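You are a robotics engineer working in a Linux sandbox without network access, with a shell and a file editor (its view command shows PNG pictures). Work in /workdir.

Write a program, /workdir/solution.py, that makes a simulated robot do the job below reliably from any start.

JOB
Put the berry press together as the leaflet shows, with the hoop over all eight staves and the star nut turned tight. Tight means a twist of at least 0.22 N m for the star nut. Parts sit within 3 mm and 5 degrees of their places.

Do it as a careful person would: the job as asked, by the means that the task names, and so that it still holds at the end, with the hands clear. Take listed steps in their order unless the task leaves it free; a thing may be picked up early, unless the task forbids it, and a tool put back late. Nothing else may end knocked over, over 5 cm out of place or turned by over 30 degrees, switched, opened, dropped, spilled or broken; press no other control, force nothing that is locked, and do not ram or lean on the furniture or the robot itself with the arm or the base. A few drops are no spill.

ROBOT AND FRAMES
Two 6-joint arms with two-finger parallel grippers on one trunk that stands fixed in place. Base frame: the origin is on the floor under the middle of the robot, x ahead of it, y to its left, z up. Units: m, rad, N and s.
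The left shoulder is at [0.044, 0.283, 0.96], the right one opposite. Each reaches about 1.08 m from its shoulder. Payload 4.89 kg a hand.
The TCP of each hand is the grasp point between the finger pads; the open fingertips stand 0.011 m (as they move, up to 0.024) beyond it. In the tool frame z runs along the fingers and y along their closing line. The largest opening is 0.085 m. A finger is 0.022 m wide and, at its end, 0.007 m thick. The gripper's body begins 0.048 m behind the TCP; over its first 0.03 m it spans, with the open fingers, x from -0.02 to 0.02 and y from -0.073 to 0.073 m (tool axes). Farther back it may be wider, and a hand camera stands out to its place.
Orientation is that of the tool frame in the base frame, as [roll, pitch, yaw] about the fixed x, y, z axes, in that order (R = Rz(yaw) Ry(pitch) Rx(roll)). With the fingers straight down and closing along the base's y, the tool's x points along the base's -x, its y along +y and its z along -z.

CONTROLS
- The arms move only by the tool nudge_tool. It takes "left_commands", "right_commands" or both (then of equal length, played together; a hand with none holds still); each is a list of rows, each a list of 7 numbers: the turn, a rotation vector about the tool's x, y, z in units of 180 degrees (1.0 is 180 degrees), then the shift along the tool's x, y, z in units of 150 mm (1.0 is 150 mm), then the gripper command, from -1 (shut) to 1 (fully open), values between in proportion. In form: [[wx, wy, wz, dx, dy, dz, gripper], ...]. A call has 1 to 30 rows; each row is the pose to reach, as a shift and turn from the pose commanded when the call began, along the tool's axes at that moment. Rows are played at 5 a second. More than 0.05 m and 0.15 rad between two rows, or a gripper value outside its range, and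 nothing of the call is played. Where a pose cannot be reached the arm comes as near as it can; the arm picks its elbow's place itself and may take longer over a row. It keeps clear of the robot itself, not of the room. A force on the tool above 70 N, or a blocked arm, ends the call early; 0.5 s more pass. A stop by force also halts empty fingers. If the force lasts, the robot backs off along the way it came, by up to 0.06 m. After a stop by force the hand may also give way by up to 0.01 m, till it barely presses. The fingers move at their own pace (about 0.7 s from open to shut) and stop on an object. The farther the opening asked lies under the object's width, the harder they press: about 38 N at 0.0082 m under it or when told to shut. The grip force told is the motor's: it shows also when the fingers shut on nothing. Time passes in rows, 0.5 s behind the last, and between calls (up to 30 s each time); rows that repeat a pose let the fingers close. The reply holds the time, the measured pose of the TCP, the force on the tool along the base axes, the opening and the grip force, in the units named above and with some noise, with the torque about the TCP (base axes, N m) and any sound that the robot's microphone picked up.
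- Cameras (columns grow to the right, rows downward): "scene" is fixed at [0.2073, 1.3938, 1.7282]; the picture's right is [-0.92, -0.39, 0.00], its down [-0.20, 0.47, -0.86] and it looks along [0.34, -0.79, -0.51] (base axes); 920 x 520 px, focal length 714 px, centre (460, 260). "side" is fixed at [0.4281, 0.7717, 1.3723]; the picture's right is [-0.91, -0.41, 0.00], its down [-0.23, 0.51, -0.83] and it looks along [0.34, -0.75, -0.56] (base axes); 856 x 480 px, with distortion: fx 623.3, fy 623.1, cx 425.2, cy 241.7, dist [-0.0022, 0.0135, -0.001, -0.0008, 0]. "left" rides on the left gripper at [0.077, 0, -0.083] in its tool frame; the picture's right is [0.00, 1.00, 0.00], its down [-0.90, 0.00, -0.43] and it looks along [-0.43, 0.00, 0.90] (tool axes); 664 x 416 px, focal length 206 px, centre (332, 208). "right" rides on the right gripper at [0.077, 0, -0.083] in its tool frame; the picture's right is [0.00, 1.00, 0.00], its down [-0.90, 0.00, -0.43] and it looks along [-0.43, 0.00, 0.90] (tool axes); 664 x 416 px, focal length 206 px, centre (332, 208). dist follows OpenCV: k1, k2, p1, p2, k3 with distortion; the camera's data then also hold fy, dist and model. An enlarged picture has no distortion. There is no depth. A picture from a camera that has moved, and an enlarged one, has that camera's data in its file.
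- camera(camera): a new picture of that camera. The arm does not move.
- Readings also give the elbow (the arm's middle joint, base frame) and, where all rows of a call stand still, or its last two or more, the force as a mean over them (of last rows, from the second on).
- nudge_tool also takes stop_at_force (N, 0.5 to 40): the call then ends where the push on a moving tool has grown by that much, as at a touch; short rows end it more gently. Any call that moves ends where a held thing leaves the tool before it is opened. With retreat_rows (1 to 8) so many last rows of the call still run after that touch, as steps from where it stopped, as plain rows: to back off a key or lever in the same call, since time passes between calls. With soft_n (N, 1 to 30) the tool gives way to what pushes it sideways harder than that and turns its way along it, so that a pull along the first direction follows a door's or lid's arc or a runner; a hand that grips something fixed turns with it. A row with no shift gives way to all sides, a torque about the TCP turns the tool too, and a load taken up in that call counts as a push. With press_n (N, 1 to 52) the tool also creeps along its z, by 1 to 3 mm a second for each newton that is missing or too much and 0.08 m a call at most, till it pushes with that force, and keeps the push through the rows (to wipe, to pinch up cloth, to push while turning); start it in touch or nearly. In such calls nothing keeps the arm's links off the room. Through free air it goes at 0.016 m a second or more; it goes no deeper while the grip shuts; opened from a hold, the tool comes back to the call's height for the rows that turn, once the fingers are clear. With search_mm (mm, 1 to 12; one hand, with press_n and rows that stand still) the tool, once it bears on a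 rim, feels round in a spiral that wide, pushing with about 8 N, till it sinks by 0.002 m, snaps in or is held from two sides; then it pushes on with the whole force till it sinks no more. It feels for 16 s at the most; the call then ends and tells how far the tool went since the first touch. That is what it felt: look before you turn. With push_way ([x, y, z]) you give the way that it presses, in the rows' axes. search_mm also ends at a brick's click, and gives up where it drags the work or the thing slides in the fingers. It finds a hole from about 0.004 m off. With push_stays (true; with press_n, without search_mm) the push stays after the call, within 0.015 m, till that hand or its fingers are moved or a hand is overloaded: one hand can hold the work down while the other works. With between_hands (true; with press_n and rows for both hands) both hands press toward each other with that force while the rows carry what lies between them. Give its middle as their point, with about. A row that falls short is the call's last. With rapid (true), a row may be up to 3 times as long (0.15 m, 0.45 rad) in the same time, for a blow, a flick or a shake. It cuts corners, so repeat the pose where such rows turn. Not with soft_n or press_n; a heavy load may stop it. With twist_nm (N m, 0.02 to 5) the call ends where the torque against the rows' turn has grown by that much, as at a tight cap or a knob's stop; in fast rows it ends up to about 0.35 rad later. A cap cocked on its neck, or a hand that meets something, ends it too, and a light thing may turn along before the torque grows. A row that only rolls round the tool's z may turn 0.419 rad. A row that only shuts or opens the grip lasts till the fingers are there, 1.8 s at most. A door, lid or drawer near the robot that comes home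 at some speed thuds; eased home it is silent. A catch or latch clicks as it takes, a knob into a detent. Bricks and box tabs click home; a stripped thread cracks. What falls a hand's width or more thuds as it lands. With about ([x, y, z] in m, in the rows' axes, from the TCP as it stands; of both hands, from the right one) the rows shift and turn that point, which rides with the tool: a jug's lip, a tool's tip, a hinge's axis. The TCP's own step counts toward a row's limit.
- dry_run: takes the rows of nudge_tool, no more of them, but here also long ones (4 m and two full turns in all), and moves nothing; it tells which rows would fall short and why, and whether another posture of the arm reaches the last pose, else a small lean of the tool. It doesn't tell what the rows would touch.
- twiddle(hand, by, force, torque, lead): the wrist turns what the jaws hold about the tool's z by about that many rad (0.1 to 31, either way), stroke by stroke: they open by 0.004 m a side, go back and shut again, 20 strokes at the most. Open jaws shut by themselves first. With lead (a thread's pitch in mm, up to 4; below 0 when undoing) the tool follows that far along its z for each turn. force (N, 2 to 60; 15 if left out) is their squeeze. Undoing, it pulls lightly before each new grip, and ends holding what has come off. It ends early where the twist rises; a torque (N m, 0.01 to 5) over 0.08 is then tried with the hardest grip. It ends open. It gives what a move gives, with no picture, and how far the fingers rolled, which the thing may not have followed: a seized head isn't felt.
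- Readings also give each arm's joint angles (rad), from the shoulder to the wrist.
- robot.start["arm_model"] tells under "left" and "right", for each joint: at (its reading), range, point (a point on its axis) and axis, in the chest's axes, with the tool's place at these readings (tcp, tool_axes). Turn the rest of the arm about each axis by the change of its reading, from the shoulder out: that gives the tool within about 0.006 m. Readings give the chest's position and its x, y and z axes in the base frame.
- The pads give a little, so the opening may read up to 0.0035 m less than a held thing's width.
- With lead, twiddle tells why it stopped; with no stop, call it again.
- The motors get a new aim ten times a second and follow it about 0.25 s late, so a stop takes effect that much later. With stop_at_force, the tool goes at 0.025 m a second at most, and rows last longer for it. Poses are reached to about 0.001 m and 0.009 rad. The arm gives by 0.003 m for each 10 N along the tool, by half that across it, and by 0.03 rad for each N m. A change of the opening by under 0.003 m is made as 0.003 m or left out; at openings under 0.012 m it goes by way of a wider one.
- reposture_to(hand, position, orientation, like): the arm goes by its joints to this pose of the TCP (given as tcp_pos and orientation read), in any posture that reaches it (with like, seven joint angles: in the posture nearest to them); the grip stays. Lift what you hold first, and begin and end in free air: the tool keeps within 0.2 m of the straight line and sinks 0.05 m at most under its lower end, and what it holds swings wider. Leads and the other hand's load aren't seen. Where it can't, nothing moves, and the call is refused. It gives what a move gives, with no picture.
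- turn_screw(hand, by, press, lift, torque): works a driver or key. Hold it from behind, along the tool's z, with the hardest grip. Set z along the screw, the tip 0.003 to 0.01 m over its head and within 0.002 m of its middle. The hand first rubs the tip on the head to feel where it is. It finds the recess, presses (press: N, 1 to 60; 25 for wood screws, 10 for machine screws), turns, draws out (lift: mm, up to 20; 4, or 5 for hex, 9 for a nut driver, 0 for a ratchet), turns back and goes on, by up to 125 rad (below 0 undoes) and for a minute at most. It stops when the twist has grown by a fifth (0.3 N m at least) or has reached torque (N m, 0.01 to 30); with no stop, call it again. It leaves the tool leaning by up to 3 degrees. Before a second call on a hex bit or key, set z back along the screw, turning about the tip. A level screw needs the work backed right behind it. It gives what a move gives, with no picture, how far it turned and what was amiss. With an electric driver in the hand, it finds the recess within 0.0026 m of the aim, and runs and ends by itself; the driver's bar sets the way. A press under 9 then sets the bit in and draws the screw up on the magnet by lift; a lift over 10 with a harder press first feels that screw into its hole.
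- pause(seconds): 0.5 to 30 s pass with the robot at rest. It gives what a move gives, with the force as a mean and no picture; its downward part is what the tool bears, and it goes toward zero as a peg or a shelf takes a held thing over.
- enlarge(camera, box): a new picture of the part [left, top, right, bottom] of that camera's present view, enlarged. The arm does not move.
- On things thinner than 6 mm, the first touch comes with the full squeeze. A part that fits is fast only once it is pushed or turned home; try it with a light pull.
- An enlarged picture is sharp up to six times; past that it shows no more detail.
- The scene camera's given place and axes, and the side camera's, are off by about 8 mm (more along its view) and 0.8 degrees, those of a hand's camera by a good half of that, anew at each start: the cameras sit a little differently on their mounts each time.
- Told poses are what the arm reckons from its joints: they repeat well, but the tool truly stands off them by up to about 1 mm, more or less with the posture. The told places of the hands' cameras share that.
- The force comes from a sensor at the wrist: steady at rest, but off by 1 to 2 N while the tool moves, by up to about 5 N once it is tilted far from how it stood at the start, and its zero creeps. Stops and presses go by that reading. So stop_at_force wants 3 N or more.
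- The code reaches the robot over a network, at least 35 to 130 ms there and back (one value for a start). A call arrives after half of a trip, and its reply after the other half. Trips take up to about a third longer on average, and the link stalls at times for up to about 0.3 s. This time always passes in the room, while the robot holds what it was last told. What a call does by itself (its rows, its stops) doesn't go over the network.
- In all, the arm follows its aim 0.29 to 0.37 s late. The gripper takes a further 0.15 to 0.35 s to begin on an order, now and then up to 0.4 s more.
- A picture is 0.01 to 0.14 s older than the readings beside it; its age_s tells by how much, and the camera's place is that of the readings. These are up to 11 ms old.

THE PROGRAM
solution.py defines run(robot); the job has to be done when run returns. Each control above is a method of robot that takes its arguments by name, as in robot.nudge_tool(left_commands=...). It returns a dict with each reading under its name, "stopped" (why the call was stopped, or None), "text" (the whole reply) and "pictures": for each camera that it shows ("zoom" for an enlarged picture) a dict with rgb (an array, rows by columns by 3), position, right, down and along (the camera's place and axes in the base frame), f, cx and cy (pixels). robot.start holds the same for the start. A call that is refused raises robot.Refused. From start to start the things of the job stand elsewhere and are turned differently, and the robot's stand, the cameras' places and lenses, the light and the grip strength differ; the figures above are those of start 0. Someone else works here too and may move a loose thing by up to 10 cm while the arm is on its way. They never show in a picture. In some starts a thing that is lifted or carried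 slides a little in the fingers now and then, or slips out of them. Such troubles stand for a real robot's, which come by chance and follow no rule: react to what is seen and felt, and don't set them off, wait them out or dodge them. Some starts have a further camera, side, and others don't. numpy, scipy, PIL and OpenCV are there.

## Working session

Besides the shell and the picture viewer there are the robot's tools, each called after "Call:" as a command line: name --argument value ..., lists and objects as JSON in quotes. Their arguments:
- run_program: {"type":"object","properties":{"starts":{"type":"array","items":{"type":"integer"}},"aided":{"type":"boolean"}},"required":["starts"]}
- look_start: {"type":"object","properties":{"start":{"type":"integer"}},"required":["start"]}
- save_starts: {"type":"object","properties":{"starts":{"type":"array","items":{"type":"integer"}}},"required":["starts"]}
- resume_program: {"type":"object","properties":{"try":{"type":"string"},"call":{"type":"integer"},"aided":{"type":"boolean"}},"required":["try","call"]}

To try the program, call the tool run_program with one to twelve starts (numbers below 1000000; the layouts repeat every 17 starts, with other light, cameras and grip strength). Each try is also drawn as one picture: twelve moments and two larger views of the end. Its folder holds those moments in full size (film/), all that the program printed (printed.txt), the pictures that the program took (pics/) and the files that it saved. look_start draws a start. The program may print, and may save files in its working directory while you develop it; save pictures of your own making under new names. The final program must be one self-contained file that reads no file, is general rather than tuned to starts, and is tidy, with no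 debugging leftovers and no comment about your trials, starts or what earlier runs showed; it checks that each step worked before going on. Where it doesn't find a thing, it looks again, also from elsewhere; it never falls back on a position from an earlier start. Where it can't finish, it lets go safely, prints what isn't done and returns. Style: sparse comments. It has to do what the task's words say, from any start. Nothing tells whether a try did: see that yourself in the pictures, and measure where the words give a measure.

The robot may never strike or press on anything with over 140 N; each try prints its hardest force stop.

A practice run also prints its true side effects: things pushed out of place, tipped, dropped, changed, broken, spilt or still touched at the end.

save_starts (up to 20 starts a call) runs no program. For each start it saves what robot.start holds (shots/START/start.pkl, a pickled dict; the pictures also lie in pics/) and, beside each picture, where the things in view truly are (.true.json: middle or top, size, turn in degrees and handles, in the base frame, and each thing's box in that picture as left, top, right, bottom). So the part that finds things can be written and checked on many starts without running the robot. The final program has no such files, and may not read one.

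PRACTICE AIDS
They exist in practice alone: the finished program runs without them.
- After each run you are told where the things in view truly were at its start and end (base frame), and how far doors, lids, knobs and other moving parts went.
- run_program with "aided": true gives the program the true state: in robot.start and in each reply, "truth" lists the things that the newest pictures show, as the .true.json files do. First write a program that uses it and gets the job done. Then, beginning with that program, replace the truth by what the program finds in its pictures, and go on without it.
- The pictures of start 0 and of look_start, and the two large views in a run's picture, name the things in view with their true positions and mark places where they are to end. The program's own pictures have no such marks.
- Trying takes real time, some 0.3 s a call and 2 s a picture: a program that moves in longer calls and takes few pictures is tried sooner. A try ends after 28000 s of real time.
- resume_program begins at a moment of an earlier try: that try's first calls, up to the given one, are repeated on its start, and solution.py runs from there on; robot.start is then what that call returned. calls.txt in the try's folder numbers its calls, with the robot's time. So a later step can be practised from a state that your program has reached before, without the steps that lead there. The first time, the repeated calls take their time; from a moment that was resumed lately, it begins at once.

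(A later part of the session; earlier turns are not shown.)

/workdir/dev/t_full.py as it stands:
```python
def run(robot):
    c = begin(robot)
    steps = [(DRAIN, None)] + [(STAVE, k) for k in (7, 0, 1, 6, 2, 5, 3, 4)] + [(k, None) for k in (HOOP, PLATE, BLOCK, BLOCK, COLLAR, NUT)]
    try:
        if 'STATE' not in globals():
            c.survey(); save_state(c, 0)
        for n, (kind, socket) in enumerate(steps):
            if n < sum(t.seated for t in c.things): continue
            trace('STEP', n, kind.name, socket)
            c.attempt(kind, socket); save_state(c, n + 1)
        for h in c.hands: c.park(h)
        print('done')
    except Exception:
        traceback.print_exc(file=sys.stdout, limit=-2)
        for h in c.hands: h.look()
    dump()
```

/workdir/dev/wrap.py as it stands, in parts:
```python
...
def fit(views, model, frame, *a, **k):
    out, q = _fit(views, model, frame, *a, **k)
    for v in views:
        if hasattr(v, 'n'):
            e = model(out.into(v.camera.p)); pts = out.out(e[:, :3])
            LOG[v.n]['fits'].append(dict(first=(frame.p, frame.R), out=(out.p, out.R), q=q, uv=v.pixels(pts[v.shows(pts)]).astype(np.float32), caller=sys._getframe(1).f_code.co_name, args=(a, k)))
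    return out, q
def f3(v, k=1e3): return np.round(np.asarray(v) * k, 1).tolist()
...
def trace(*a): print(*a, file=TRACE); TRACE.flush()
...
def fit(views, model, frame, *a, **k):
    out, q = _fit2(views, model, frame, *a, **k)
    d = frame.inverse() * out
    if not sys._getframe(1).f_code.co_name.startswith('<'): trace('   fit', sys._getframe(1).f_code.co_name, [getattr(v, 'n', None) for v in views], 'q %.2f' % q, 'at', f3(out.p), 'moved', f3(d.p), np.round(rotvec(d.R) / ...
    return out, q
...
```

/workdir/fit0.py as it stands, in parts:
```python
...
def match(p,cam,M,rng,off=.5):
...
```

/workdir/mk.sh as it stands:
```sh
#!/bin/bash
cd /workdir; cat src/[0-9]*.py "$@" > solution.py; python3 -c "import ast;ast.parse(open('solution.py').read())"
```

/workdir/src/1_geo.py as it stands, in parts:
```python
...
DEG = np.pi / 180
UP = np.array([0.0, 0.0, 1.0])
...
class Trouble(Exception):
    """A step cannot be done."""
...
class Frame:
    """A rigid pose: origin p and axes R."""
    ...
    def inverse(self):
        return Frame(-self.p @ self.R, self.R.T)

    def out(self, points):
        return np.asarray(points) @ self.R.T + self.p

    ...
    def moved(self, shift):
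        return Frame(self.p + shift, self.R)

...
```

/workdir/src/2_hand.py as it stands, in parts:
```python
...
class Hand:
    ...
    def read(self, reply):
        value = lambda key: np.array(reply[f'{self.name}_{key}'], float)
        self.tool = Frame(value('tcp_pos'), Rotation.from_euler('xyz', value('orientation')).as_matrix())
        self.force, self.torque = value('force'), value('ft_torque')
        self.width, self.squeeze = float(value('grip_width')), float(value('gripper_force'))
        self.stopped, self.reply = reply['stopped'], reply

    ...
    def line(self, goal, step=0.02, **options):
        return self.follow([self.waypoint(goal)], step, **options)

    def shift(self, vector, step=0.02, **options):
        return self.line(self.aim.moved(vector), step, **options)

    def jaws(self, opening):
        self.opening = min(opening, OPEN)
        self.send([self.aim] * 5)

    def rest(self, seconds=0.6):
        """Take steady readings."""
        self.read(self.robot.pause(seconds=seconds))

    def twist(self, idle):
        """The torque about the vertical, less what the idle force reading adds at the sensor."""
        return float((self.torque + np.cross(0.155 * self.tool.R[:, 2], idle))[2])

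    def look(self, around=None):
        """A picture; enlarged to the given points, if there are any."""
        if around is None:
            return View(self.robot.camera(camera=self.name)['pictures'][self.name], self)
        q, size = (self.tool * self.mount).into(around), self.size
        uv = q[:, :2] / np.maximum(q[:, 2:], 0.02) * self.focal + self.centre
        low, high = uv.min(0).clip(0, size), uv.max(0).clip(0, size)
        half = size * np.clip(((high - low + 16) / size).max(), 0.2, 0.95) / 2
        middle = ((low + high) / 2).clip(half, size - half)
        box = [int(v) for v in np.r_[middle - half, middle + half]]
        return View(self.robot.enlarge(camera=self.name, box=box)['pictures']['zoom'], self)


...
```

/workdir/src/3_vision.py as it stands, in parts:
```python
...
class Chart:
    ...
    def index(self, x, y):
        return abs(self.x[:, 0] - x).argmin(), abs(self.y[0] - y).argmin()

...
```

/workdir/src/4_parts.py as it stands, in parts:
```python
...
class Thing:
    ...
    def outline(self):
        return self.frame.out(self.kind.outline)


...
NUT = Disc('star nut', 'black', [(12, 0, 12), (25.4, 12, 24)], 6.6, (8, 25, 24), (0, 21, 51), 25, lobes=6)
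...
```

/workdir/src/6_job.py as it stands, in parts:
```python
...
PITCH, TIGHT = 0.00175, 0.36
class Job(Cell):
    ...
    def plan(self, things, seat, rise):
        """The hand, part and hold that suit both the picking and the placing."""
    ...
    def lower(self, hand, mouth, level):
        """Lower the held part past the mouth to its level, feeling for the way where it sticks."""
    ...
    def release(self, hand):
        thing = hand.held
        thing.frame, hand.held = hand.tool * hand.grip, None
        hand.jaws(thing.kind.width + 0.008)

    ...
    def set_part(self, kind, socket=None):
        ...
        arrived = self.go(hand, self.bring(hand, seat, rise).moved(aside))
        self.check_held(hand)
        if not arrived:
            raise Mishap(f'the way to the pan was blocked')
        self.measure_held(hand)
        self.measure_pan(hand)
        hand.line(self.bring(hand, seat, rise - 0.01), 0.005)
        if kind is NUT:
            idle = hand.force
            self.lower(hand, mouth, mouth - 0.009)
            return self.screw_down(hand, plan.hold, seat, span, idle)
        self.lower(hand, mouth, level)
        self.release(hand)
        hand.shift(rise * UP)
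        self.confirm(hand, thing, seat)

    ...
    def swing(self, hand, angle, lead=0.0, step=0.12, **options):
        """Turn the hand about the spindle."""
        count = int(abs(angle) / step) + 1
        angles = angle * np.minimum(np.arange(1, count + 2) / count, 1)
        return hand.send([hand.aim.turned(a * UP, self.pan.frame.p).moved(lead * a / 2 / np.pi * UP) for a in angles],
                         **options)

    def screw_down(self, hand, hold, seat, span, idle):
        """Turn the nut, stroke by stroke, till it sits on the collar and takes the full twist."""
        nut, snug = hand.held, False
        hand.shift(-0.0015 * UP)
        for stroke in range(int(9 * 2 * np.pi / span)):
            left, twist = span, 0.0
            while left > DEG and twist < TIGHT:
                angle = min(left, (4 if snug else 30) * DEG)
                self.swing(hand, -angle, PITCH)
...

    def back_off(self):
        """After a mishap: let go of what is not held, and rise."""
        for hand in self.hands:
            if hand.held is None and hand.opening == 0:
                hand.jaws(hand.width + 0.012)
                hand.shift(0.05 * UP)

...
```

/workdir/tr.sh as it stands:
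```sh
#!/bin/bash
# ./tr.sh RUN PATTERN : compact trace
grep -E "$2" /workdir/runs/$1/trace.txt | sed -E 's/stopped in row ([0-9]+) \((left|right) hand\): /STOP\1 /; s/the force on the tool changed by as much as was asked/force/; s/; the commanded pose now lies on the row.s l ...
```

View /workdir/runs/015_start0/film.png

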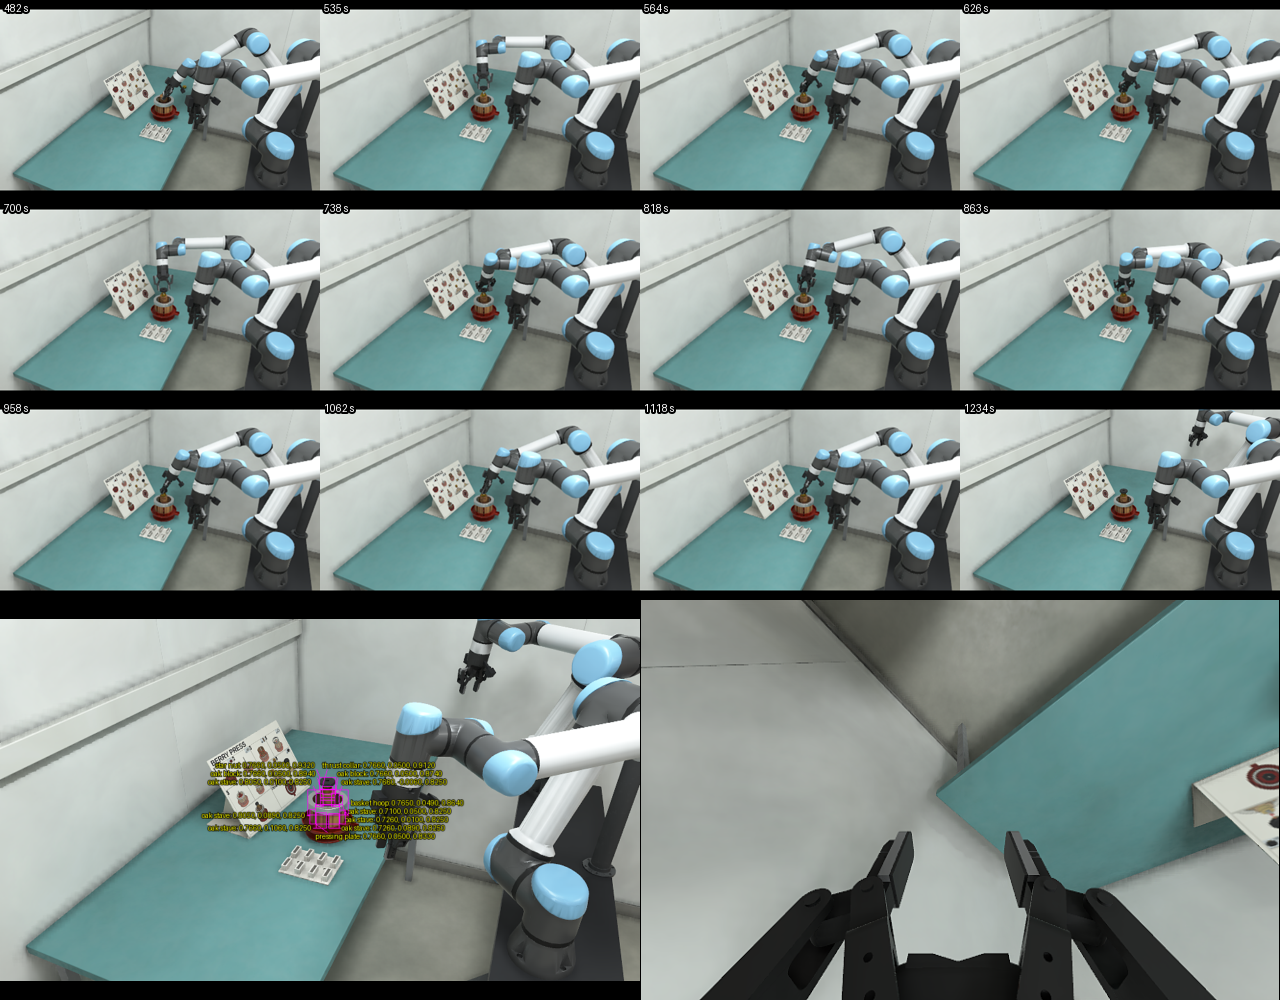

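```bash
cd /workdir && python3 - <<'E'
import re
s=open('src/6_job.py').read()
a=s.index("    def screw_down(self"); b=s.index("    def back_off(self")
s=s[:a]+'''    def screw_down(self, hand, hold, seat, span):
        """Turn the nut, stroke by stroke, till it sits on the collar and takes the full twist."""
        nut, above, idle = hand.held, 1.0, []
        hand.shift(-0.0015 * UP)
        for stroke in range(int(9 * 2 * np.pi / span)):
            if above > 0.002:
                turned = span
                self.swing(hand, -span, PITCH)
            else:
                turned = self.tighten(hand, span, np.array(idle[::-1]))
            hand.rest()
            loaded = hand.torque[2]
            self.release(hand)
            hand.rest()
            twist, idle = loaded - hand.torque[2], [(span, hand.torque[2]), (turned, hand.torque[2])]
            view = hand.look(nut.outline())
            nut.frame, quality = fit([view], NUT.edges, Frame([*self.pan.frame.p[:2], nut.frame.p[2]], nut.frame.R),
                                     [0.0005, 0.0005, 0.002, 0, 0, 0.1])
            above = nut.frame.p[2] - self.table - seat.p[2]
            trace('stroke', stroke, f3(above), round(twist, 2), round(quality, 2), round(turned / DEG))
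            if twist > TIGHT - 0.06 and above < 0.0025:
                nut.seated = True
                hand.shift(0.04 * UP)
                return
            steps = 1 if above > 0.002 else int(turned / 0.5) + 1
            for k in range(steps):
                self.swing(hand, turned / steps, step=0.14)
                idle.append((turned * (1 - (k + 1) / steps), hand.torque[2]))
            hand.line(self.pan.frame * seat.moved(above * UP) * hold)
            hand.jaws(0)
            hand.held, hand.grip = nut, hold.inverse()
        raise Trouble('the star nut did not become tight')

    def tighten(self, hand, span, idle):
        """One feeling stroke. idle: (angle, torque read there with open jaws). Returns how far it went."""
        turned, twist = 0.0, 0.0
        while turned < span - DEG and twist < TIGHT:
            angle = min(span - turned, (15 if twist < 0.1 and turned else 3) * DEG)
            self.swing(hand, -angle, PITCH)
            turned += angle
            twist = hand.torque[2] - np.interp(turned, *idle.T)
            trace('   twist', round(turned / DEG), round(twist, 2))
        return turned

'''+s[b:]
s=s.replace('''            idle = hand.force
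            self.lower(hand, mouth, mouth - 0.009)
            return self.screw_down(hand, plan.hold, seat, span, idle)''','''            self.lower(hand, mouth, mouth - 0.009)
            return self.screw_down(hand, plan.hold, seat, span)''')
open('src/6_job.py','w').write(s)
s=open('src/2_hand.py').read()
a=s.index("    def twist(self"); b=s.index("    def look(self")
open('src/2_hand.py','w').write(s[:a]+s[b:])
E
./mk.sh dev/wrap.py dev/t_full.py
```

```text
(no output)
```

Call:
run_program --starts '[1,2,3,4,5,6,7,8,9,10,11,12]'

```text
start 1: the program ran to its end; ended at 482 s after 282 calls; force stops 0; side effects: none; picture: runs/016_start1/film.png
truly, at the start (base frame, m): oak stave middle [0.617, 0.29, 0.79], turned -90.0 degrees; oak stave middle [0.663, 0.29, 0.79], turned -90.0 degrees; oak stave middle [0.709, 0.29, 0.79], turned -90.0 degrees; oak stave middle [0.755, 0.29, 0.79], turned -90.0 degrees; oak stave middle [0.617, 0.22, 0.79], turned -90.0 degrees; oak stave middle [0.663, 0.22, 0.79], turned -90.0 degrees; oak stave middle [0.709, 0.22, 0.79], turned -90.0 degrees; oak stave middle [0.755, 0.22, 0.79], turned -90.0 degrees; drain plate middle [0.668, 0.477, 0.751], turned -107.0 degrees; basket hoop middle [0.731, -0.212, 0.75], turned -17.0 degrees; pressing plate middle [0.928, 0.319, 0.771], turned -71.0 degrees; oak block middle [0.558, -0.292, 0.75], turned 95.0 degrees; oak block middle [0.541, -0.102, 0.75], turned 96.0 degrees; thrust collar middle [0.619, -0.37, 0.748], turned -83.0 degrees; star nut middle [0.69, -0.4, 0.752], turned -104.0 degrees; press pan middle [0.705, 0.05, 0.839], turned -90.0 degrees
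truly, at the end (base frame, m): oak stave middle [0.772, 0.05, 0.825], turned -90.0 degrees; oak stave middle [0.756, 0.01, 0.825], turned 45.0 degrees; oak stave middle [0.756, 0.089, 0.825], turned -45.0 degrees; oak stave middle [0.716, -0.006, 0.825], turned 0.0 degrees; oak stave middle [0.716, 0.106, 0.825], turned 0.0 degrees; oak stave middle [0.676, 0.01, 0.825], turned -45.0 degrees; oak stave middle [0.676, 0.089, 0.825], turned 45.0 degrees; oak stave middle [0.66, 0.05, 0.825], turned -90.0 degrees; drain plate middle [0.716, 0.049, 0.791], turned -147.0 degrees; basket hoop middle [0.716, 0.05, 0.864], turned 3.0 degrees; pressing plate middle [0.715, 0.05, 0.833], turned -88.0 degrees; oak block middle [0.716, 0.05, 0.894], turned 125.0 degrees; oak block middle [0.716, 0.05, 0.874], turned 106.0 degrees; thrust collar middle [0.578, -0.33, 0.748], turned 166.0 degrees; star nut middle [0.69, -0.4, 0.752], turned -104.0 degrees
the thrust collar slipped out of the fingers; trying again
Traceback (most recent call last):
  File "solution.py", line 1105, in set_part
    self.check_held(hand)
    ~~~~~~~~~~~~~~~^^^^^^
  File "solution.py", line 1023, in check_held
    raise Mishap(f'the {hand.held.kind.name} slipped out of the fingers')
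<run_path>.Mishap: the thrust collar slipped out of the fingers

start 2: the program ran to its end; ended at 161 s after 84 calls; force stops 0; side effects: stave3 is still touched; picture: runs/016_start2/film.png
truly, at the start (base frame, m): oak stave middle [0.767, 0.24, 0.79], turned -90.0 degrees; oak stave middle [0.813, 0.24, 0.79], turned -90.0 degrees; oak stave middle [0.859, 0.24, 0.79], turned -90.0 degrees; oak stave middle [0.905, 0.24, 0.79], turned -90.0 degrees; oak stave middle [0.767, 0.17, 0.79], turned -90.0 degrees; oak stave middle [0.813, 0.17, 0.79], turned -90.0 degrees; oak stave middle [0.859, 0.17, 0.79], turned -90.0 degrees; oak stave middle [0.905, 0.17, 0.79], turned -90.0 degrees; drain plate middle [0.762, 0.36, 0.751], turned -178.0 degrees; basket hoop middle [0.918, -0.192, 0.75], turned -108.0 degrees; pressing plate middle [1.027, 0.342, 0.771], turned -79.0 degrees; oak block middle [0.749, -0.371, 0.75], turned 75.0 degrees; oak block middle [0.709, -0.248, 0.75], turned 42.0 degrees; thrust collar middle [0.992, -0.328, 0.748], turned 134.0 degrees; star nut middle [0.719, -0.15, 0.752], turned 132.0 degrees
truly, at the end (base frame, m): oak stave middle [0.767, 0.24, 0.79], turned -90.0 degrees; oak stave middle [0.813, 0.24, 0.79], turned -90.0 degrees; oak stave middle [0.859, 0.24, 0.82], turned -91.0 degrees; oak stave middle [0.905, 0.24, 0.79], turned -90.0 degrees; oak stave middle [0.905, -0.039, 0.825], turned -135.0 degrees; oak stave middle [0.813, 0.17, 0.79], turned -90.0 degrees; oak stave middle [0.859, 0.17, 0.79], turned -90.0 degrees; oak stave middle [0.905, 0.17, 0.79], turned -90.0 degrees; drain plate middle [0.866, 0.0, 0.791], turned 152.0 degrees; basket hoop middle [0.918, -0.192, 0.75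], turned -108.0 degrees; pressing plate middle [1.027, 0.342, 0.771], turned -79.0 degrees; oak block middle [0.749, -0.371, 0.75], turned 75.0 degrees; oak block middle [0.709, -0.248, 0.75], turned 42.0 degrees; thrust collar middle [0.992, -0.328, 0.748], turned 134.0 degrees; star nut middle [0.719, -0.15, 0.752], turned 132.0 degrees; press pan middle [0.855, 0.0, 0.839], turned -90.0 degrees
the way to the pan was blocked; trying again
Traceback (most recent call last):
  File "solution.py", line 1190, in attempt
    return self.set_part(kind, socket)
           ~~~~~~~~~~~~~^^^^^^^^^^^^^^
  File "solution.py", line 1107, in set_part
    raise Mishap(f'the way to the pan was blocked')
<run_path>.Mishap: the way to the pan was blocked

start 3: the program ran to its end; ended at 833 s after 456 calls; force stops 0; side effects: none; picture: runs/016_start3/film.png
truly, at the start (base frame, m): oak stave middle [0.567, 0.39, 0.79], turned -90.0 degrees; oak stave middle [0.613, 0.39, 0.79], turned -90.0 degrees; oak stave middle [0.659, 0.39, 0.79], turned -90.0 degrees; oak stave middle [0.705, 0.39, 0.79], turned -90.0 degrees; oak stave middle [0.567, 0.32, 0.79], turned -90.0 degrees; oak stave middle [0.613, 0.32, 0.79], turned -90.0 degrees; oak stave middle [0.659, 0.32, 0.79], turned -90.0 degrees; oak stave middle [0.705, 0.32, 0.79], turned -90.0 degrees; drain plate middle [0.539, 0.524, 0.751], turned -37.0 degrees; basket hoop middle [0.698, -0.096, 0.75], turned 145.0 degrees; pressing plate middle [0.706, 0.583, 0.771], turned 18.0 degrees; oak block middle [0.481, -0.17, 0.75], turned -97.0 degrees; oak block middle [0.522, -0.357, 0.75], turned 127.0 degrees; thrust collar middle [0.679, -0.232, 0.748], turned -93.0 degrees; star nut middle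 [0.682, -0.328, 0.752], turned 71.0 degrees; press pan middle [0.655, 0.15, 0.839], turned -90.0 degrees
truly, at the end (base frame, m): oak stave middle [0.722, 0.15, 0.825], turned -90.0 degrees; oak stave middle [0.706, 0.19, 0.825], turned -45.0 degrees; oak stave middle [0.666, 0.094, 0.825], turned 0.0 degrees; oak stave middle [0.706, 0.11, 0.825], turned 45.0 degrees; oak stave middle [0.666, 0.206, 0.825], turned 180.0 degrees; oak stave middle [0.626, 0.111, 0.825], turned 135.0 degrees; oak stave middle [0.626, 0.189, 0.825], turned 45.0 degrees; oak stave middle [0.61, 0.15, 0.825], turned -90.0 degrees; drain plate middle [0.665, 0.15, 0.791], turned -96.0 degrees; basket hoop middle [0.666, 0.15, 0.864], turned 165.0 degrees; pressing plate middle [0.666, 0.151, 0.833], turned -24.0 degrees; oak block middle [0.666, 0.15, 0.874], turned -76.0 degrees; oak block middle [0.666, 0.151, 0.894], turned -173.0 degrees; thrust collar middle [0.665, 0.15, 0.912], turned -74.0 degrees; star nut middle [0.666, 0.15, 0.932], turned -176.0 degrees
done

start 4: the program ran to its end; ended at 859 s after 456 calls; force stops 0; side effects: none; picture: runs/016_start4/film.png
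truly, at the start (base frame, m): oak stave middle [0.617, 0.24, 0.79], turned -90.0 degrees; oak stave middle [0.663, 0.24, 0.79], turned -90.0 degrees; oak stave middle [0.709, 0.24, 0.79], turned -90.0 degrees; oak stave middle [0.755, 0.24, 0.79], turned -90.0 degrees; oak stave middle [0.617, 0.17, 0.79], turned -90.0 degrees; oak stave middle [0.663, 0.17, 0.79], turned -90.0 degrees; oak stave middle [0.709, 0.17, 0.79], turned -90.0 degrees; oak stave middle [0.755, 0.17, 0.79], turned -90.0 degrees; drain plate middle [0.601, 0.373, 0.751], turned -44.0 degrees; basket hoop middle [0.774, -0.221, 0.75], turned 99.0 degrees; pressing plate middle [0.79, 0.356, 0.771], turned 86.0 degrees; oak block middle [0.54, -0.04, 0.75], turned 60.0 degrees; oak block middle [0.546, -0.235, 0.75], turned 98.0 degrees; thrust collar middle [0.621, -0.13, 0.748], turned 168.0 degrees; star nut middle [0.639, -0.34, 0.752], turned 143.0 degrees; press pan middle [0.705, 0.0, 0.839], turned -90.0 degrees
truly, at the end (base frame, m): oak stave middle [0.716, -0.056, 0.825], turned 0.0 degrees; oak stave middle [0.756, 0.04, 0.825], turned -45.0 degrees; oak stave middle [0.772, 0.0, 0.825], turned -90.0 degrees; oak stave middle [0.716, 0.056, 0.825], turned 1.0 degrees; oak stave middle [0.676, -0.039, 0.825], turned -45.0 degrees; oak stave middle [0.676, 0.039, 0.825], turned 45.0 degrees; oak stave middle [0.66, 0.0, 0.825], turned -90.0 degrees; drain plate middle [0.716, -0.001, 0.791], turned -74.0 degrees; basket hoop middle [0.716, 0.0, 0.864], turned 99.0 degrees; pressing plate middle [0.716, -0.001, 0.833], turned 48.0 degrees; oak block middle [0.716, 0.001, 0.894], turned 50.0 degrees; oak block middle [0.716, 0.0, 0.874], turned 107.0 degrees; thrust collar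 middle [0.716, 0.0, 0.912], turned 168.0 degrees; star nut middle [0.716, 0.0, 0.932], turned -141.0 degrees
done

start 5: the program ran to its end; ended at 866 s after 491 calls; force stops 0; side effects: none; picture: runs/016_start5/film.png
truly, at the start (base frame, m): oak stave middle [0.667, 0.29, 0.79], turned -90.0 degrees; oak stave middle [0.713, 0.29, 0.79], turned -90.0 degrees; oak stave middle [0.759, 0.29, 0.79], turned -90.0 degrees; oak stave middle [0.805, 0.29, 0.79], turned -90.0 degrees; oak stave middle [0.667, 0.22, 0.79], turned -90.0 degrees; oak stave middle [0.713, 0.22, 0.79], turned -90.0 degrees; oak stave middle [0.759, 0.22, 0.79], turned -90.0 degrees; oak stave middle [0.805, 0.22, 0.79], turned -90.0 degrees; drain plate middle [0.825, 0.486, 0.751], turned 64.0 degrees; basket hoop middle [0.87, -0.143, 0.75], turned 96.0 degrees; pressing plate middle [0.952, 0.25, 0.771], turned 84.0 degrees; oak block middle [0.658, -0.105, 0.75], turned -17.0 degrees; oak block middle [0.615, -0.433, 0.75], turned 111.0 degrees; thrust collar middle [0.834, -0.274, 0.748], turned 114.0 degrees; star nut middle [0.663, -0.321, 0.752], turned -4.0 degrees; press pan middle [0.755, 0.05, 0.839], turned -90.0 degrees
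truly, at the end (base frame, m): oak stave middle [0.805, 0.09, 0.825], turned -45.0 degrees; oak stave middle [0.822, 0.05, 0.825], turned -90.0 degrees; oak stave middle [0.766, -0.006, 0.825], turned 0.0 degrees; oak stave middle [0.806, 0.01, 0.825], turned 45.0 degrees; oak stave middle [0.766, 0.106, 0.825], turned 0.0 degrees; oak stave middle [0.727, 0.011, 0.825], turned -45.0 degrees; oak stave middle [0.726, 0.089, 0.825], turned 45.0 degrees; oak stave middle [0.71, 0.05, 0.825], turned -90.0 degrees; drain plate middle [0.767, 0.05, 0.791], turned 25.0 degrees; basket hoop middle [0.765, 0.049, 0.864], turned 107.0 degrees; pressing plate middle [0.765, 0.05, 0.833], turned 64.0 degrees; oak block middle [0.766, 0.05, 0.874], turned -18.0 degrees; oak block middle [0.766, 0.05, 0.894], turned 152.0 degrees; thrust collar middle [0.765, 0.05, 0.912], turned 134.0 degrees; star nut middle [0.766, 0.05, 0.932], turned 114.0 degrees
done

start 6: the program ran to its end; ended at 86 s after 51 calls; force stops 0; side effects: none; picture: runs/016_start6/film.png
truly, at the start (base frame, m): oak stave middle [0.717, 0.34, 0.79], turned -90.0 degrees; oak stave middle [0.763, 0.34, 0.79], turned -90.0 degrees; oak stave middle [0.809, 0.34, 0.79], turned -90.0 degrees; oak stave middle [0.855, 0.34, 0.79], turned -90.0 degrees; oak stave middle [0.717, 0.27, 0.79], turned -90.0 degrees; oak stave middle [0.763, 0.27, 0.79], turned -90.0 degrees; oak stave middle [0.809, 0.27, 0.79], turned -90.0 degrees; oak stave middle [0.855, 0.27, 0.79], turned -90.0 degrees; drain plate middle [0.763, 0.505, 0.751], turned -176.0 degrees; basket hoop middle [0.755, -0.098, 0.75], turned -79.0 degrees; pressing plate middle [0.953, 0.399, 0.771], turned -1.0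 degrees; oak block middle [0.647, 0.055, 0.75], turned 145.0 degrees; oak block middle [0.668, -0.303, 0.75], turned -34.0 degrees; thrust collar middle [0.658, -0.227, 0.748], turned -110.0 degrees; star nut middle [0.962, -0.38, 0.752], turned 173.0 degrees; press pan middle [0.805, 0.1, 0.839], turned -90.0 degrees
truly, at the end (base frame, m): oak stave middle [0.717, 0.34, 0.79], turned -90.0 degrees; oak stave middle [0.763, 0.34, 0.79], turned -90.0 degrees; oak stave middle [0.809, 0.34, 0.79], turned -90.0 degrees; oak stave middle [0.855, 0.34, 0.79], turned -90.0 degrees; oak stave middle [0.717, 0.27, 0.79], turned -90.0 degrees; oak stave middle [0.763, 0.27, 0.79], turned -90.0 degrees; oak stave middle [0.809, 0.27, 0.79], turned -90.0 degrees; oak stave middle [0.855, 0.27, 0.79], turned -90.0 degrees; drain plate middle [0.757, 0.505, 0.751], turned 178.0 degrees; basket hoop middle [0.755, -0.098, 0.75], turned -79.0 degrees; pressing plate middle [0.953, 0.399, 0.771], turned -1.0 degrees; oak block middle [0.647, 0.055, 0.75], turned 145.0 degrees; oak block middle [0.668, -0.303, 0.75], turned -34.0 degrees; thrust collar middle [0.658, -0.227, 0.748], turned -110.0 degrees; star nut middle [0.962, -0.38, 0.752], turned 173.0 degrees; press pan middle [0.805, 0.1, 0.839], turned -90.0 degrees
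the drain plate slipped out of the fingers; trying again
Traceback (most recent call last):
  File "solution.py", line 1105, in set_part
    self.check_held(hand)
    ~~~~~~~~~~~~~~~^^^^^^
  File "solution.py", line 1023, in check_held
    raise Mishap(f'the {hand.held.kind.name} slipped out of the fingers')
<run_path>.Mishap: the drain plate slipped out of the fingers

start 7: the program ran to its end; ended at 825 s after 443 calls; force stops 0; side effects: none; picture: runs/016_start7/film.png
truly, at the start (base frame, m): oak stave middle [0.667, 0.29, 0.79], turned -90.0 degrees; oak stave middle [0.713, 0.29, 0.79], turned -90.0 degrees; oak stave middle [0.759, 0.29, 0.79], turned -90.0 degrees; oak stave middle [0.805, 0.29, 0.79], turned -90.0 degrees; oak stave middle [0.667, 0.22, 0.79], turned -90.0 degrees; oak stave middle [0.713, 0.22, 0.79], turned -90.0 degrees; oak stave middle [0.759, 0.22, 0.79], turned -90.0 degrees; oak stave middle [0.805, 0.22, 0.79], turned -90.0 degrees; drain plate middle [0.619, 0.403, 0.751], turned -127.0 degrees; basket hoop middle [0.746, -0.222, 0.75], turned -3.0 degrees; pressing plate middle [0.89, 0.45, 0.771], turned -175.0 degrees; oak block middle [0.561, -0.124, 0.75], turned -125.0 degrees; oak block middle [0.677, -0.418, 0.75], turned 124.0 degrees; thrust collar middle [0.578, -0.394, 0.748], turned 171.0 degrees; star nut middle [0.862, -0.343, 0.752], turned 105.0 degrees; press pan middle [0.755, 0.05, 0.839], turned -90.0 degrees
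truly, at the end (base frame, m): oak stave middle [0.806, 0.011, 0.825], turned 45.0 degrees; oak stave middle [0.822, 0.051, 0.825], turned -90.0 degrees; oak stave middle [0.805, 0.09, 0.825], turned -45.0 degrees; oak stave middle [0.766, -0.006, 0.825], turned 0.0 degrees; oak stave middle [0.766, 0.107, 0.825], turned 1.0 degrees; oak stave middle [0.726, 0.011, 0.825], turned -45.0 degrees; oak stave middle [0.726, 0.09, 0.825], turned 45.0 degrees; oak stave middle [0.71, 0.051, 0.825], turned -90.0 degrees; drain plate middle [0.766, 0.05, 0.791], turned -168.0 degrees; basket hoop middle [0.766, 0.05, 0.864], turned 6.0 degrees; pressing plate middle [0.765, 0.051, 0.833], turned 156.0 degrees; oak block middle [0.766, 0.05, 0.874], turned -125.0 degrees; oak block middle [0.767, 0.05, 0.894], turned 154.0 degrees; thrust collar middle [0.767, 0.05, 0.912], turned -159.0 degrees; star nut middle [0.766, 0.05, 0.932], turned -177.0 degrees
the drain plate was no longer where it had been seen; trying again
done

start 8: the program ran to its end; ended at 866 s after 487 calls; force stops 0; side effects: none; picture: runs/016_start8/film.png
truly, at the start (base frame, m): oak stave middle [0.667, 0.24, 0.79], turned -90.0 degrees; oak stave middle [0.713, 0.24, 0.79], turned -90.0 degrees; oak stave middle [0.759, 0.24, 0.79], turned -90.0 degrees; oak stave middle [0.805, 0.24, 0.79], turned -90.0 degrees; oak stave middle [0.667, 0.17, 0.79], turned -90.0 degrees; oak stave middle [0.713, 0.17, 0.79], turned -90.0 degrees; oak stave middle [0.759, 0.17, 0.79], turned -90.0 degrees; oak stave middle [0.805, 0.17, 0.79], turned -90.0 degrees; drain plate middle [0.671, 0.452, 0.751], turned -89.0 degrees; basket hoop middle [0.84, -0.21, 0.75], turned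 1.0 degrees; pressing plate middle [0.857, 0.49, 0.771], turned -152.0 degrees; oak block middle [0.705, -0.366, 0.75], turned 83.0 degrees; oak block middle [0.631, -0.237, 0.75], turned 79.0 degrees; thrust collar middle [0.719, -0.257, 0.748], turned -114.0 degrees; star nut middle [0.745, -0.483, 0.752], turned 148.0 degrees; press pan middle [0.755, 0.0, 0.839], turned -90.0 degrees
truly, at the end (base frame, m): oak stave middle [0.806, -0.04, 0.825], turned 45.0 degrees; oak stave middle [0.822, 0.0, 0.825], turned -90.0 degrees; oak stave middle [0.805, 0.04, 0.825], turned -45.0 degrees; oak stave middle [0.766, -0.056, 0.825], turned 0.0 degrees; oak stave middle [0.766, 0.056, 0.825], turned 0.0 degrees; oak stave middle [0.726, -0.039, 0.825], turned -45.0 degrees; oak stave middle [0.726, 0.039, 0.825], turned 45.0 degrees; oak stave middle [0.71, 0.0, 0.825], turned -90.0 degrees; drain plate middle [0.766, 0.0, 0.791], turned -131.0 degrees; basket hoop middle [0.766, -0.001, 0.864], turned 22.0 degrees; pressing plate middle [0.766, 0.0, 0.833], turned -179.0 degrees; oak block middle [0.766, -0.001, 0.894], turned 113.0 degrees; oak block middle [0.766, 0.0, 0.874], turned 97.0 degrees; thrust collar middle [0.766, 0.0, 0.912], turned -94.0 degrees; star nut middle [0.766, 0.0, 0.932], turned -137.0 degrees
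done

start 9: the program ran to its end; ended at 903 s after 516 calls; force stops 0; side effects: none; picture: runs/016_start9/film.png
truly, at the start (base frame, m): oak stave middle [0.467, 0.19, 0.79], turned -90.0 degrees; oak stave middle [0.513, 0.19, 0.79], turned -90.0 degrees; oak stave middle [0.559, 0.19, 0.79], turned -90.0 degrees; oak stave middle [0.605, 0.19, 0.79], turned -90.0 degrees; oak stave middle [0.467, 0.12, 0.79], turned -90.0 degrees; oak stave middle [0.513, 0.12, 0.79], turned -90.0 degrees; oak stave middle [0.559, 0.12, 0.79], turned -90.0 degrees; oak stave middle [0.605, 0.12, 0.79], turned -90.0 degrees; drain plate middle [0.468, 0.389, 0.751], turned -51.0 degrees; basket hoop middle [0.51, -0.251, 0.75], turned -107.0 degrees; pressing plate middle [0.681, 0.277, 0.771], turned -96.0 degrees; oak block middle [0.376, -0.417, 0.75], turned 34.0 degrees; oak block middle [0.372, -0.243, 0.75], turned -34.0 degrees; thrust collar middle [0.458, -0.417, 0.748], turned -73.0 degrees; star nut middle [0.641, -0.388, 0.752], turned 90.0 degrees; press pan middle [0.555, -0.05, 0.839], turned -90.0 degrees
truly, at the end (base frame, m): oak stave middle [0.622, -0.05, 0.825], turned -90.0 degrees; oak stave middle [0.606, -0.09, 0.825], turned 45.0 degrees; oak stave middle [0.605, -0.01, 0.825], turned -45.0 degrees; oak stave middle [0.566, -0.106, 0.825], turned 0.0 degrees; oak stave middle [0.566, 0.006, 0.825], turned 0.0 degrees; oak stave middle [0.526, -0.089, 0.825], turned -45.0 degrees; oak stave middle [0.526, -0.011, 0.825], turned 45.0 degrees; oak stave middle [0.51, -0.05, 0.825], turned -90.0 degrees; drain plate middle [0.566, -0.049, 0.791], turned -143.0 degrees; basket hoop middle [0.565, -0.051, 0.864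], turned -87.0 degrees; pressing plate middle [0.566, -0.05, 0.833], turned -127.0 degrees; oak block middle [0.566, -0.051, 0.894], turned 154.0 degrees; oak block middle [0.566, -0.05, 0.874], turned 56.0 degrees; thrust collar middle [0.565, -0.05, 0.912], turned 33.0 degrees; star nut middle [0.566, -0.05, 0.932], turned 168.0 degrees
the oak block was no longer where it had been seen; trying again
done

start 10: the program ran to its end; ended at 115 s after 66 calls; force stops 0; side effects: stave3 is still touched; picture: runs/016_start10/film.png
truly, at the start (base frame, m): oak stave middle [0.767, 0.29, 0.79], turned -90.0 degrees; oak stave middle [0.813, 0.29, 0.79], turned -90.0 degrees; oak stave middle [0.859, 0.29, 0.79], turned -90.0 degrees; oak stave middle [0.905, 0.29, 0.79], turned -90.0 degrees; oak stave middle [0.767, 0.22, 0.79], turned -90.0 degrees; oak stave middle [0.813, 0.22, 0.79], turned -90.0 degrees; oak stave middle [0.859, 0.22, 0.79], turned -90.0 degrees; oak stave middle [0.905, 0.22, 0.79], turned -90.0 degrees; drain plate middle [0.81, 0.42, 0.751], turned -99.0 degrees; basket hoop middle [0.907, -0.185, 0.75], turned -99.0 degrees; pressing plate middle [0.976, 0.456, 0.771], turned -65.0 degrees; oak block middle [0.7, 0.082, 0.75], turned 0.0 degrees; oak block middle [0.681, -0.177, 0.75], turned 108.0 degrees; thrust collar middle [0.773, -0.101, 0.748], turned 102.0 degrees; star nut middle [0.77, -0.266, 0.752], turned 22.0 degrees
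truly, at the end (base frame, m): oak stave middle [0.767, 0.29, 0.79], turned -90.0 degrees; oak stave middle [0.813, 0.29, 0.79], turned -90.0 degrees; oak stave middle [0.859, 0.29, 0.821], turned -91.0 degrees; oak stave middle [0.905, 0.29, 0.79], turned -90.0 degrees; oak stave middle [0.767, 0.22, 0.79], turned -90.0 degrees; oak stave middle [0.813, 0.22, 0.79], turned -90.0 degrees; oak stave middle [0.859, 0.22, 0.79], turned -90.0 degrees; oak stave middle [0.905, 0.22, 0.79], turned -90.0 degrees; drain plate middle [0.866, 0.05, 0.791], turned -131.0 degrees; basket hoop middle [0.907, -0.185, 0.75], turned -99.0 degrees; pressing plate middle [0.976, 0.456, 0.771], turned -65.0 degrees; oak block middle [0.7, 0.082, 0.75], turned 0.0 degrees; oak block middle [0.681, -0.177, 0.75], turned 108.0 degrees; thrust collar middle [0.773, -0.101, 0.748], turned 102.0 degrees; star nut middle [0.77, -0.266, 0.752], turned 22.0 degrees; press pan middle [0.855, 0.05, 0.839], turned -90.0 degrees
the way to the pan was blocked; trying again
Traceback (most recent call last):
  File "solution.py", line 1190, in attempt
    return self.set_part(kind, socket)
           ~~~~~~~~~~~~~^^^^^^^^^^^^^^
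  File "solution.py", line 1107, in set_part
    raise Mishap(f'the way to the pan was blocked')
<run_path>.Mishap: the way to the pan was blocked

start 11: the program ran to its end; ended at 829 s after 445 calls; force stops 0; side effects: none; picture: runs/016_start11/film.png
truly, at the start (base frame, m): oak stave middle [0.667, 0.19, 0.79], turned -90.0 degrees; oak stave middle [0.713, 0.19, 0.79], turned -90.0 degrees; oak stave middle [0.759, 0.19, 0.79], turned -90.0 degrees; oak stave middle [0.805, 0.19, 0.79], turned -90.0 degrees; oak stave middle [0.667, 0.12, 0.79], turned -90.0 degrees; oak stave middle [0.713, 0.12, 0.79], turned -90.0 degrees; oak stave middle [0.759, 0.12, 0.79], turned -90.0 degrees; oak stave middle [0.805, 0.12, 0.79], turned -90.0 degrees; drain plate middle [0.681, 0.302, 0.751], turned -84.0 degrees; basket hoop middle [0.759, -0.25, 0.75], turned 99.0 degrees; pressing plate middle [0.96, 0.217, 0.771], turned 173.0 degrees; oak block middle [0.809, -0.418, 0.75], turned 2.0 degrees; oak block middle [0.618, -0.237, 0.75], turned 24.0 degrees; thrust collar middle [0.628, -0.499, 0.748], turned 131.0 degrees; star nut middle [0.613, -0.421, 0.752], turned 80.0 degrees; press pan middle [0.755, -0.05, 0.839], turned -90.0 degrees
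truly, at the end (base frame, m): oak stave middle [0.822, -0.05, 0.825], turned -90.0 degrees; oak stave middle [0.805, -0.09, 0.825], turned 45.0 degrees; oak stave middle [0.806, -0.01, 0.825], turned -45.0 degrees; oak stave middle [0.766, -0.106, 0.825], turned 0.0 degrees; oak stave middle [0.766, 0.006, 0.825], turned 0.0 degrees; oak stave middle [0.726, -0.089, 0.825], turned -45.0 degrees; oak stave middle [0.727, -0.01, 0.825], turned 45.0 degrees; oak stave middle [0.71, -0.05, 0.825], turned -90.0 degrees; drain plate middle [0.766, -0.05, 0.791], turned -104.0 degrees; basket hoop middle [0.766, -0.05, 0.864], turned 120.0 degrees; pressing plate middle [0.766, -0.05, 0.833], turned 153.0 degrees; oak block middle [0.766, -0.05, 0.894], turned 33.0 degrees; oak block middle [0.767, -0.05, 0.874], turned 43.0 degrees; thrust collar middle [0.767, -0.05, 0.912], turned -159.0 degrees; star nut middle [0.766, -0.05, 0.932], turned 176.0 degrees
done

start 12: the program ran to its end; ended at 872 s after 487 calls; force stops 0; side effects: none; picture: runs/016_start12/film.png
truly, at the start (base frame, m): oak stave middle [0.717, 0.29, 0.79], turned -90.0 degrees; oak stave middle [0.763, 0.29, 0.79], turned -90.0 degrees; oak stave middle [0.809, 0.29, 0.79], turned -90.0 degrees; oak stave middle [0.855, 0.29, 0.79], turned -90.0 degrees; oak stave middle [0.717, 0.22, 0.79], turned -90.0 degrees; oak stave middle [0.763, 0.22, 0.79], turned -90.0 degrees; oak stave middle [0.809, 0.22, 0.79], turned -90.0 degrees; oak stave middle [0.855, 0.22, 0.79], turned -90.0 degrees; drain plate middle [0.682, 0.512, 0.751], turned -118.0 degrees; basket hoop middle [0.927, -0.145, 0.75], turned -11.0 degrees; pressing plate middle [0.821, 0.425, 0.771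], turned 84.0 degrees; oak block middle [0.688, -0.164, 0.75], turned 88.0 degrees; oak block middle [0.645, -0.397, 0.75], turned -135.0 degrees; thrust collar middle [0.624, 0.013, 0.748], turned -19.0 degrees; star nut middle [0.854, -0.35, 0.752], turned 83.0 degrees; press pan middle [0.805, 0.05, 0.839], turned -90.0 degrees
truly, at the end (base frame, m): oak stave middle [0.872, 0.05, 0.825], turned -90.0 degrees; oak stave middle [0.856, 0.011, 0.825], turned 45.0 degrees; oak stave middle [0.816, -0.006, 0.825], turned 0.0 degrees; oak stave middle [0.856, 0.09, 0.825], turned -45.0 degrees; oak stave middle [0.816, 0.107, 0.825], turned 0.0 degrees; oak stave middle [0.777, 0.011, 0.825], turned -45.0 degrees; oak stave middle [0.777, 0.09, 0.825], turned 45.0 degrees; oak stave middle [0.76, 0.051, 0.825], turned -90.0 degrees; drain plate middle [0.815, 0.05, 0.791], turned -158.0 degrees; basket hoop middle [0.816, 0.05, 0.864], turned -1.0 degrees; pressing plate middle [0.816, 0.051, 0.833], turned 48.0 degrees; oak block middle [0.815, 0.051, 0.874], turned 96.0 degrees; oak block middle [0.816, 0.05, 0.894], turned -105.0 degrees; thrust collar middle [0.816, 0.05, 0.912], turned -19.0 degrees; star nut middle [0.816, 0.05, 0.932], turned 145.0 degrees
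done
```

```bash
cd /workdir
ls runs/016_start1; ./tr.sh 016_start1 "." 200 | tail -12; echo; ./tr.sh 016_start6 "." 200 | tail -9
```

```text
calls.txt
film
film.png
log.pkl
pics
printed.txt
solution.py
state_0.txt
state_1.txt
state_10.txt
state_11.txt
state_12.txt
state_13.txt
state_2.txt
state_3.txt
state_4.txt
state_5.txt
state_6.txt
state_7.txt
state_8.txt
state_9.txt
trace.txt
268 r release/jaws t 466.2 n 5 at [710.3,47.3,910.2] err [-0.1,-0.1,0.0] [0.0,-0.0,-0.0] F [0.2,-1.4,-1.6] T [0.22,-0.09,0.08] w 58.9 
269 r attempt/set_part t 467.9 n 5 at [710.4,47.4,975.4] err [0.0,-0.0,-2.3] [0.0,0.0,0.0] F [0.3,-1.1,-1.8] T [0.18,-0.07,0.05] w 58.9 
 fit confirm [79] q 0.65 at [713.8,50.1,886.5] moved [-2.0,0.4,2.0] [0.09,-0.14,-0.0]
STEP 13 thrust collar None
271 r locate/vantage t 471.1 n 12 at [614.9,-368.7,931.0] err [-0.1,-0.7,1.0] [-0.19,0.11,-0.29] F [0.1,-0.3,-1.4] T [0.02,-0.02,0.0] w 58.9 
274 r set_part/pick t 473.1 n 4 at [612.6,-369.2,814.5] err [-0.4,-0.4,0.8] [0.06,0.18,0.18] F [-0.6,-1.4,-2.1] T [0.18,-0.2,0.1] w 51.8 
 fit pick [82] q 0.93 at [618.0,-369.6,741.0] moved [-0.3,0.1,-0.2] [0.0,0.0,0.0]
276 r set_part/pick t 474.5 n 3 at [612.4,-369.3,794.2] err [-0.3,-0.6,0.7] [0.06,0.18,0.18] F [-0.7,-1.7,-2.0] T [0.19,-0.2,0.11] w 51.8 
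277 r set_part/pick t 476.5 n 7 at [612.4,-369.3,769.1] err [-0.3,-0.6,0.6] [0.06,0.18,0.18] F [-0.1,-1.7,-2.1] T [0.19,-0.14,0.1] w 51.8 {'saf': 8} 
278 r pick/jaws t 478.8 n 5 at [612.4,-369.3,769.2] err [-0.3,-0.6,0.7] [0.06,0.18,0.18] F [0.0,-1.6,-1.8] T [0.17,-0.14,0.1] w 32.6 
279 r set_part/pick t 480.5 n 5 at [612.0,-369.2,798.5] err [-0.7,-0.5,-0.0] [0.06,0.18,0.18] F [-0.5,-1.5,-3.1] T [0.16,-0.17,0.08] w 32.6 
280 r attempt/set_part t 482.1 n 19 at [612.6,-369.5,908.9] err [-98.0,-416.8,-71.5] [-0.0,0.2,-39.71] F [0.1,-1.4,-2.1] T [0.16,-0.12,0.08] w 0.0 STOP4 the held thing left the tool =meas NOT OK 

39 r vantage/park t 71.5 n 12 at [420.9,-559.7,1120.1] err [0.9,0.2,0.3] [0.15,0.14,0.04] F [0.6,-0.8,0.7] T [0.12,0.1,-0.01] w 85.1 
40 l locate/vantage t 74.4 n 11 at [761.6,504.5,928.7] err [-0.8,-0.4,-0.2] [-0.29,0.24,-0.05] F [-0.2,0.3,-0.2] T [-0.08,-0.01,-0.02] w 85.1 
43 l set_part/pick t 76.8 n 6 at [753.8,502.5,816.0] err [-0.2,0.2,-0.5] [0.05,0.33,0.05] F [0.4,0.6,-0.3] T [-0.16,0.04,-0.02] w 39.7 
 fit pick [20] q 0.81 at [762.8,505.7,740.3] moved [0.7,0.2,0.2] [0.0,0.0,0.0]
45 l set_part/pick t 78.1 n 2 at [753.8,502.4,796.5] err [-0.8,-0.3,-0.2] [-0.15,-0.17,-0.08] F [0.3,0.9,0.2] T [-0.2,0.08,-0.05] w 39.7 
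46 l set_part/pick t 80.2 n 7 at [753.8,502.4,771.1] err [-0.8,-0.3,-0.6] [-0.15,-0.17,-0.08] F [0.3,0.8,-0.7] T [-0.15,0.01,-0.05] w 39.7 {'saf': 8} 
47 l pick/jaws t 82.6 n 5 at [753.8,502.4,771.2] err [-0.8,-0.3,-0.5] [-0.23,-0.2,-0.04] F [0.3,0.6,-0.3] T [-0.21,-0.05,-0.05] w 22.1 
48 l set_part/pick t 84.3 n 5 at [753.9,502.5,800.9] err [-0.7,-0.2,-0.8] [-0.15,-0.17,-0.08] F [0.5,1.0,-1.8] T [-0.16,-0.01,-0.05] w 22.1 
49 l attempt/set_part t 86.1 n 19 at [754.4,502.6,944.7] err [-52.4,401.2,-37.5] [-0.19,-0.13,29.82] F [0.2,0.9,-0.9] T [-0.16,-0.05,-0.06] w 0.0 STOP5 the held thing left the tool =meas NOT OK 
```

```bash
cd /workdir && cat > dev/summ.py <<'E'
import sys,re,glob,ast
import numpy as np
for run in sorted(glob.glob('/workdir/runs/%s*'%sys.argv[1]), key=lambda r:int(r.split('start')[-1])):
    step=''; out=[]; strokes=[]; searches=0
    for l in open(run+'/trace.txt'):
        if l.startswith('STEP'): step=l.split()[1]
        m=re.match(r'\s+fit (\w+) \[(.*?)\] q ([\d.]+) at (\[.*?\]) moved (\[.*?\]) (\[.*?\])',l)
        if m:
            who,n,q=m[1],m[2],float(m[3]); d=np.array(ast.literal_eval(m[5])); r=np.array(ast.literal_eval(m[6]))
            if who=='measure_held' and (abs(d).max()>2.5 or abs(r).max()>2.5 or q<0.65): out.append(f'{step}:held#{n} q{q} {d.tolist()} {np.round(r,1).tolist()}')
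            if who=='pick' and (abs(d).max()>2.5 or q<0.65): out.append(f'{step}:pick#{n} q{q} {d.tolist()}')
            if who=='measure_pan' and q>0 and abs(r).max()>0 and (q<0.7): out.append(f'{step}:pan#{n} q{q}')
        if 'search_mm' in l: out.append(f'{step}:search')
        if l.startswith('stroke'): strokes.append(l.split())
    print(run.split('/')[-1], '; '.join(out))
    if strokes: print('    strokes',len(strokes),' '.join(f'{s[2]}/{s[3]}/{s[5]}' for s in strokes[:1]+strokes[-3:]))
E
python3 dev/summ.py 016
```

```text
016_start1 
016_start2 
016_start3 
    strokes 15 9.9/0.03/180 0.4/0.2/27 0.2/0.16/3 0.2/0.35/3
016_start4 
    strokes 13 9.4/0.01/180 1.0/-0.08/180 -0.0/0.01/180 0.1/0.57/27
016_start5 
    strokes 17 9.8/0.03/180 0.3/0.15/6 0.2/0.15/3 0.1/0.4/3
016_start6 
016_start7 0:pick#20 q0.01 [0.1, -0.1, -0.0]
    strokes 13 9.9/0.02/180 1.2/0.03/180 0.3/0.09/180 0.3/0.38/27
016_start8 
    strokes 17 9.5/0.05/180 0.1/0.02/3 -0.1/0.29/3 -0.1/0.32/3
016_start9 12:pick#76 q0.03 [0.4, -1.1, 0.1]
    strokes 17 9.6/0.03/180 -0.2/0.28/12 -0.1/0.2/15 -0.2/0.74/21
016_start10 
016_start11 
    strokes 14 9.8/0.04/180 0.4/0.02/180 -0.2/0.15/27 0.3/0.42/3
016_start12 1:held#25 q0.99 [0.1, 0.8, -3.4] [0.2, 0.0, -0.0]; 3:held#33 q0.99 [0.0, 1.4, -2.7] [0.4, 0.1, -0.0]
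    strokes 19 10.2/0.05/120 1.0/0.03/120 0.4/0.08/120 0.5/0.37/21
```

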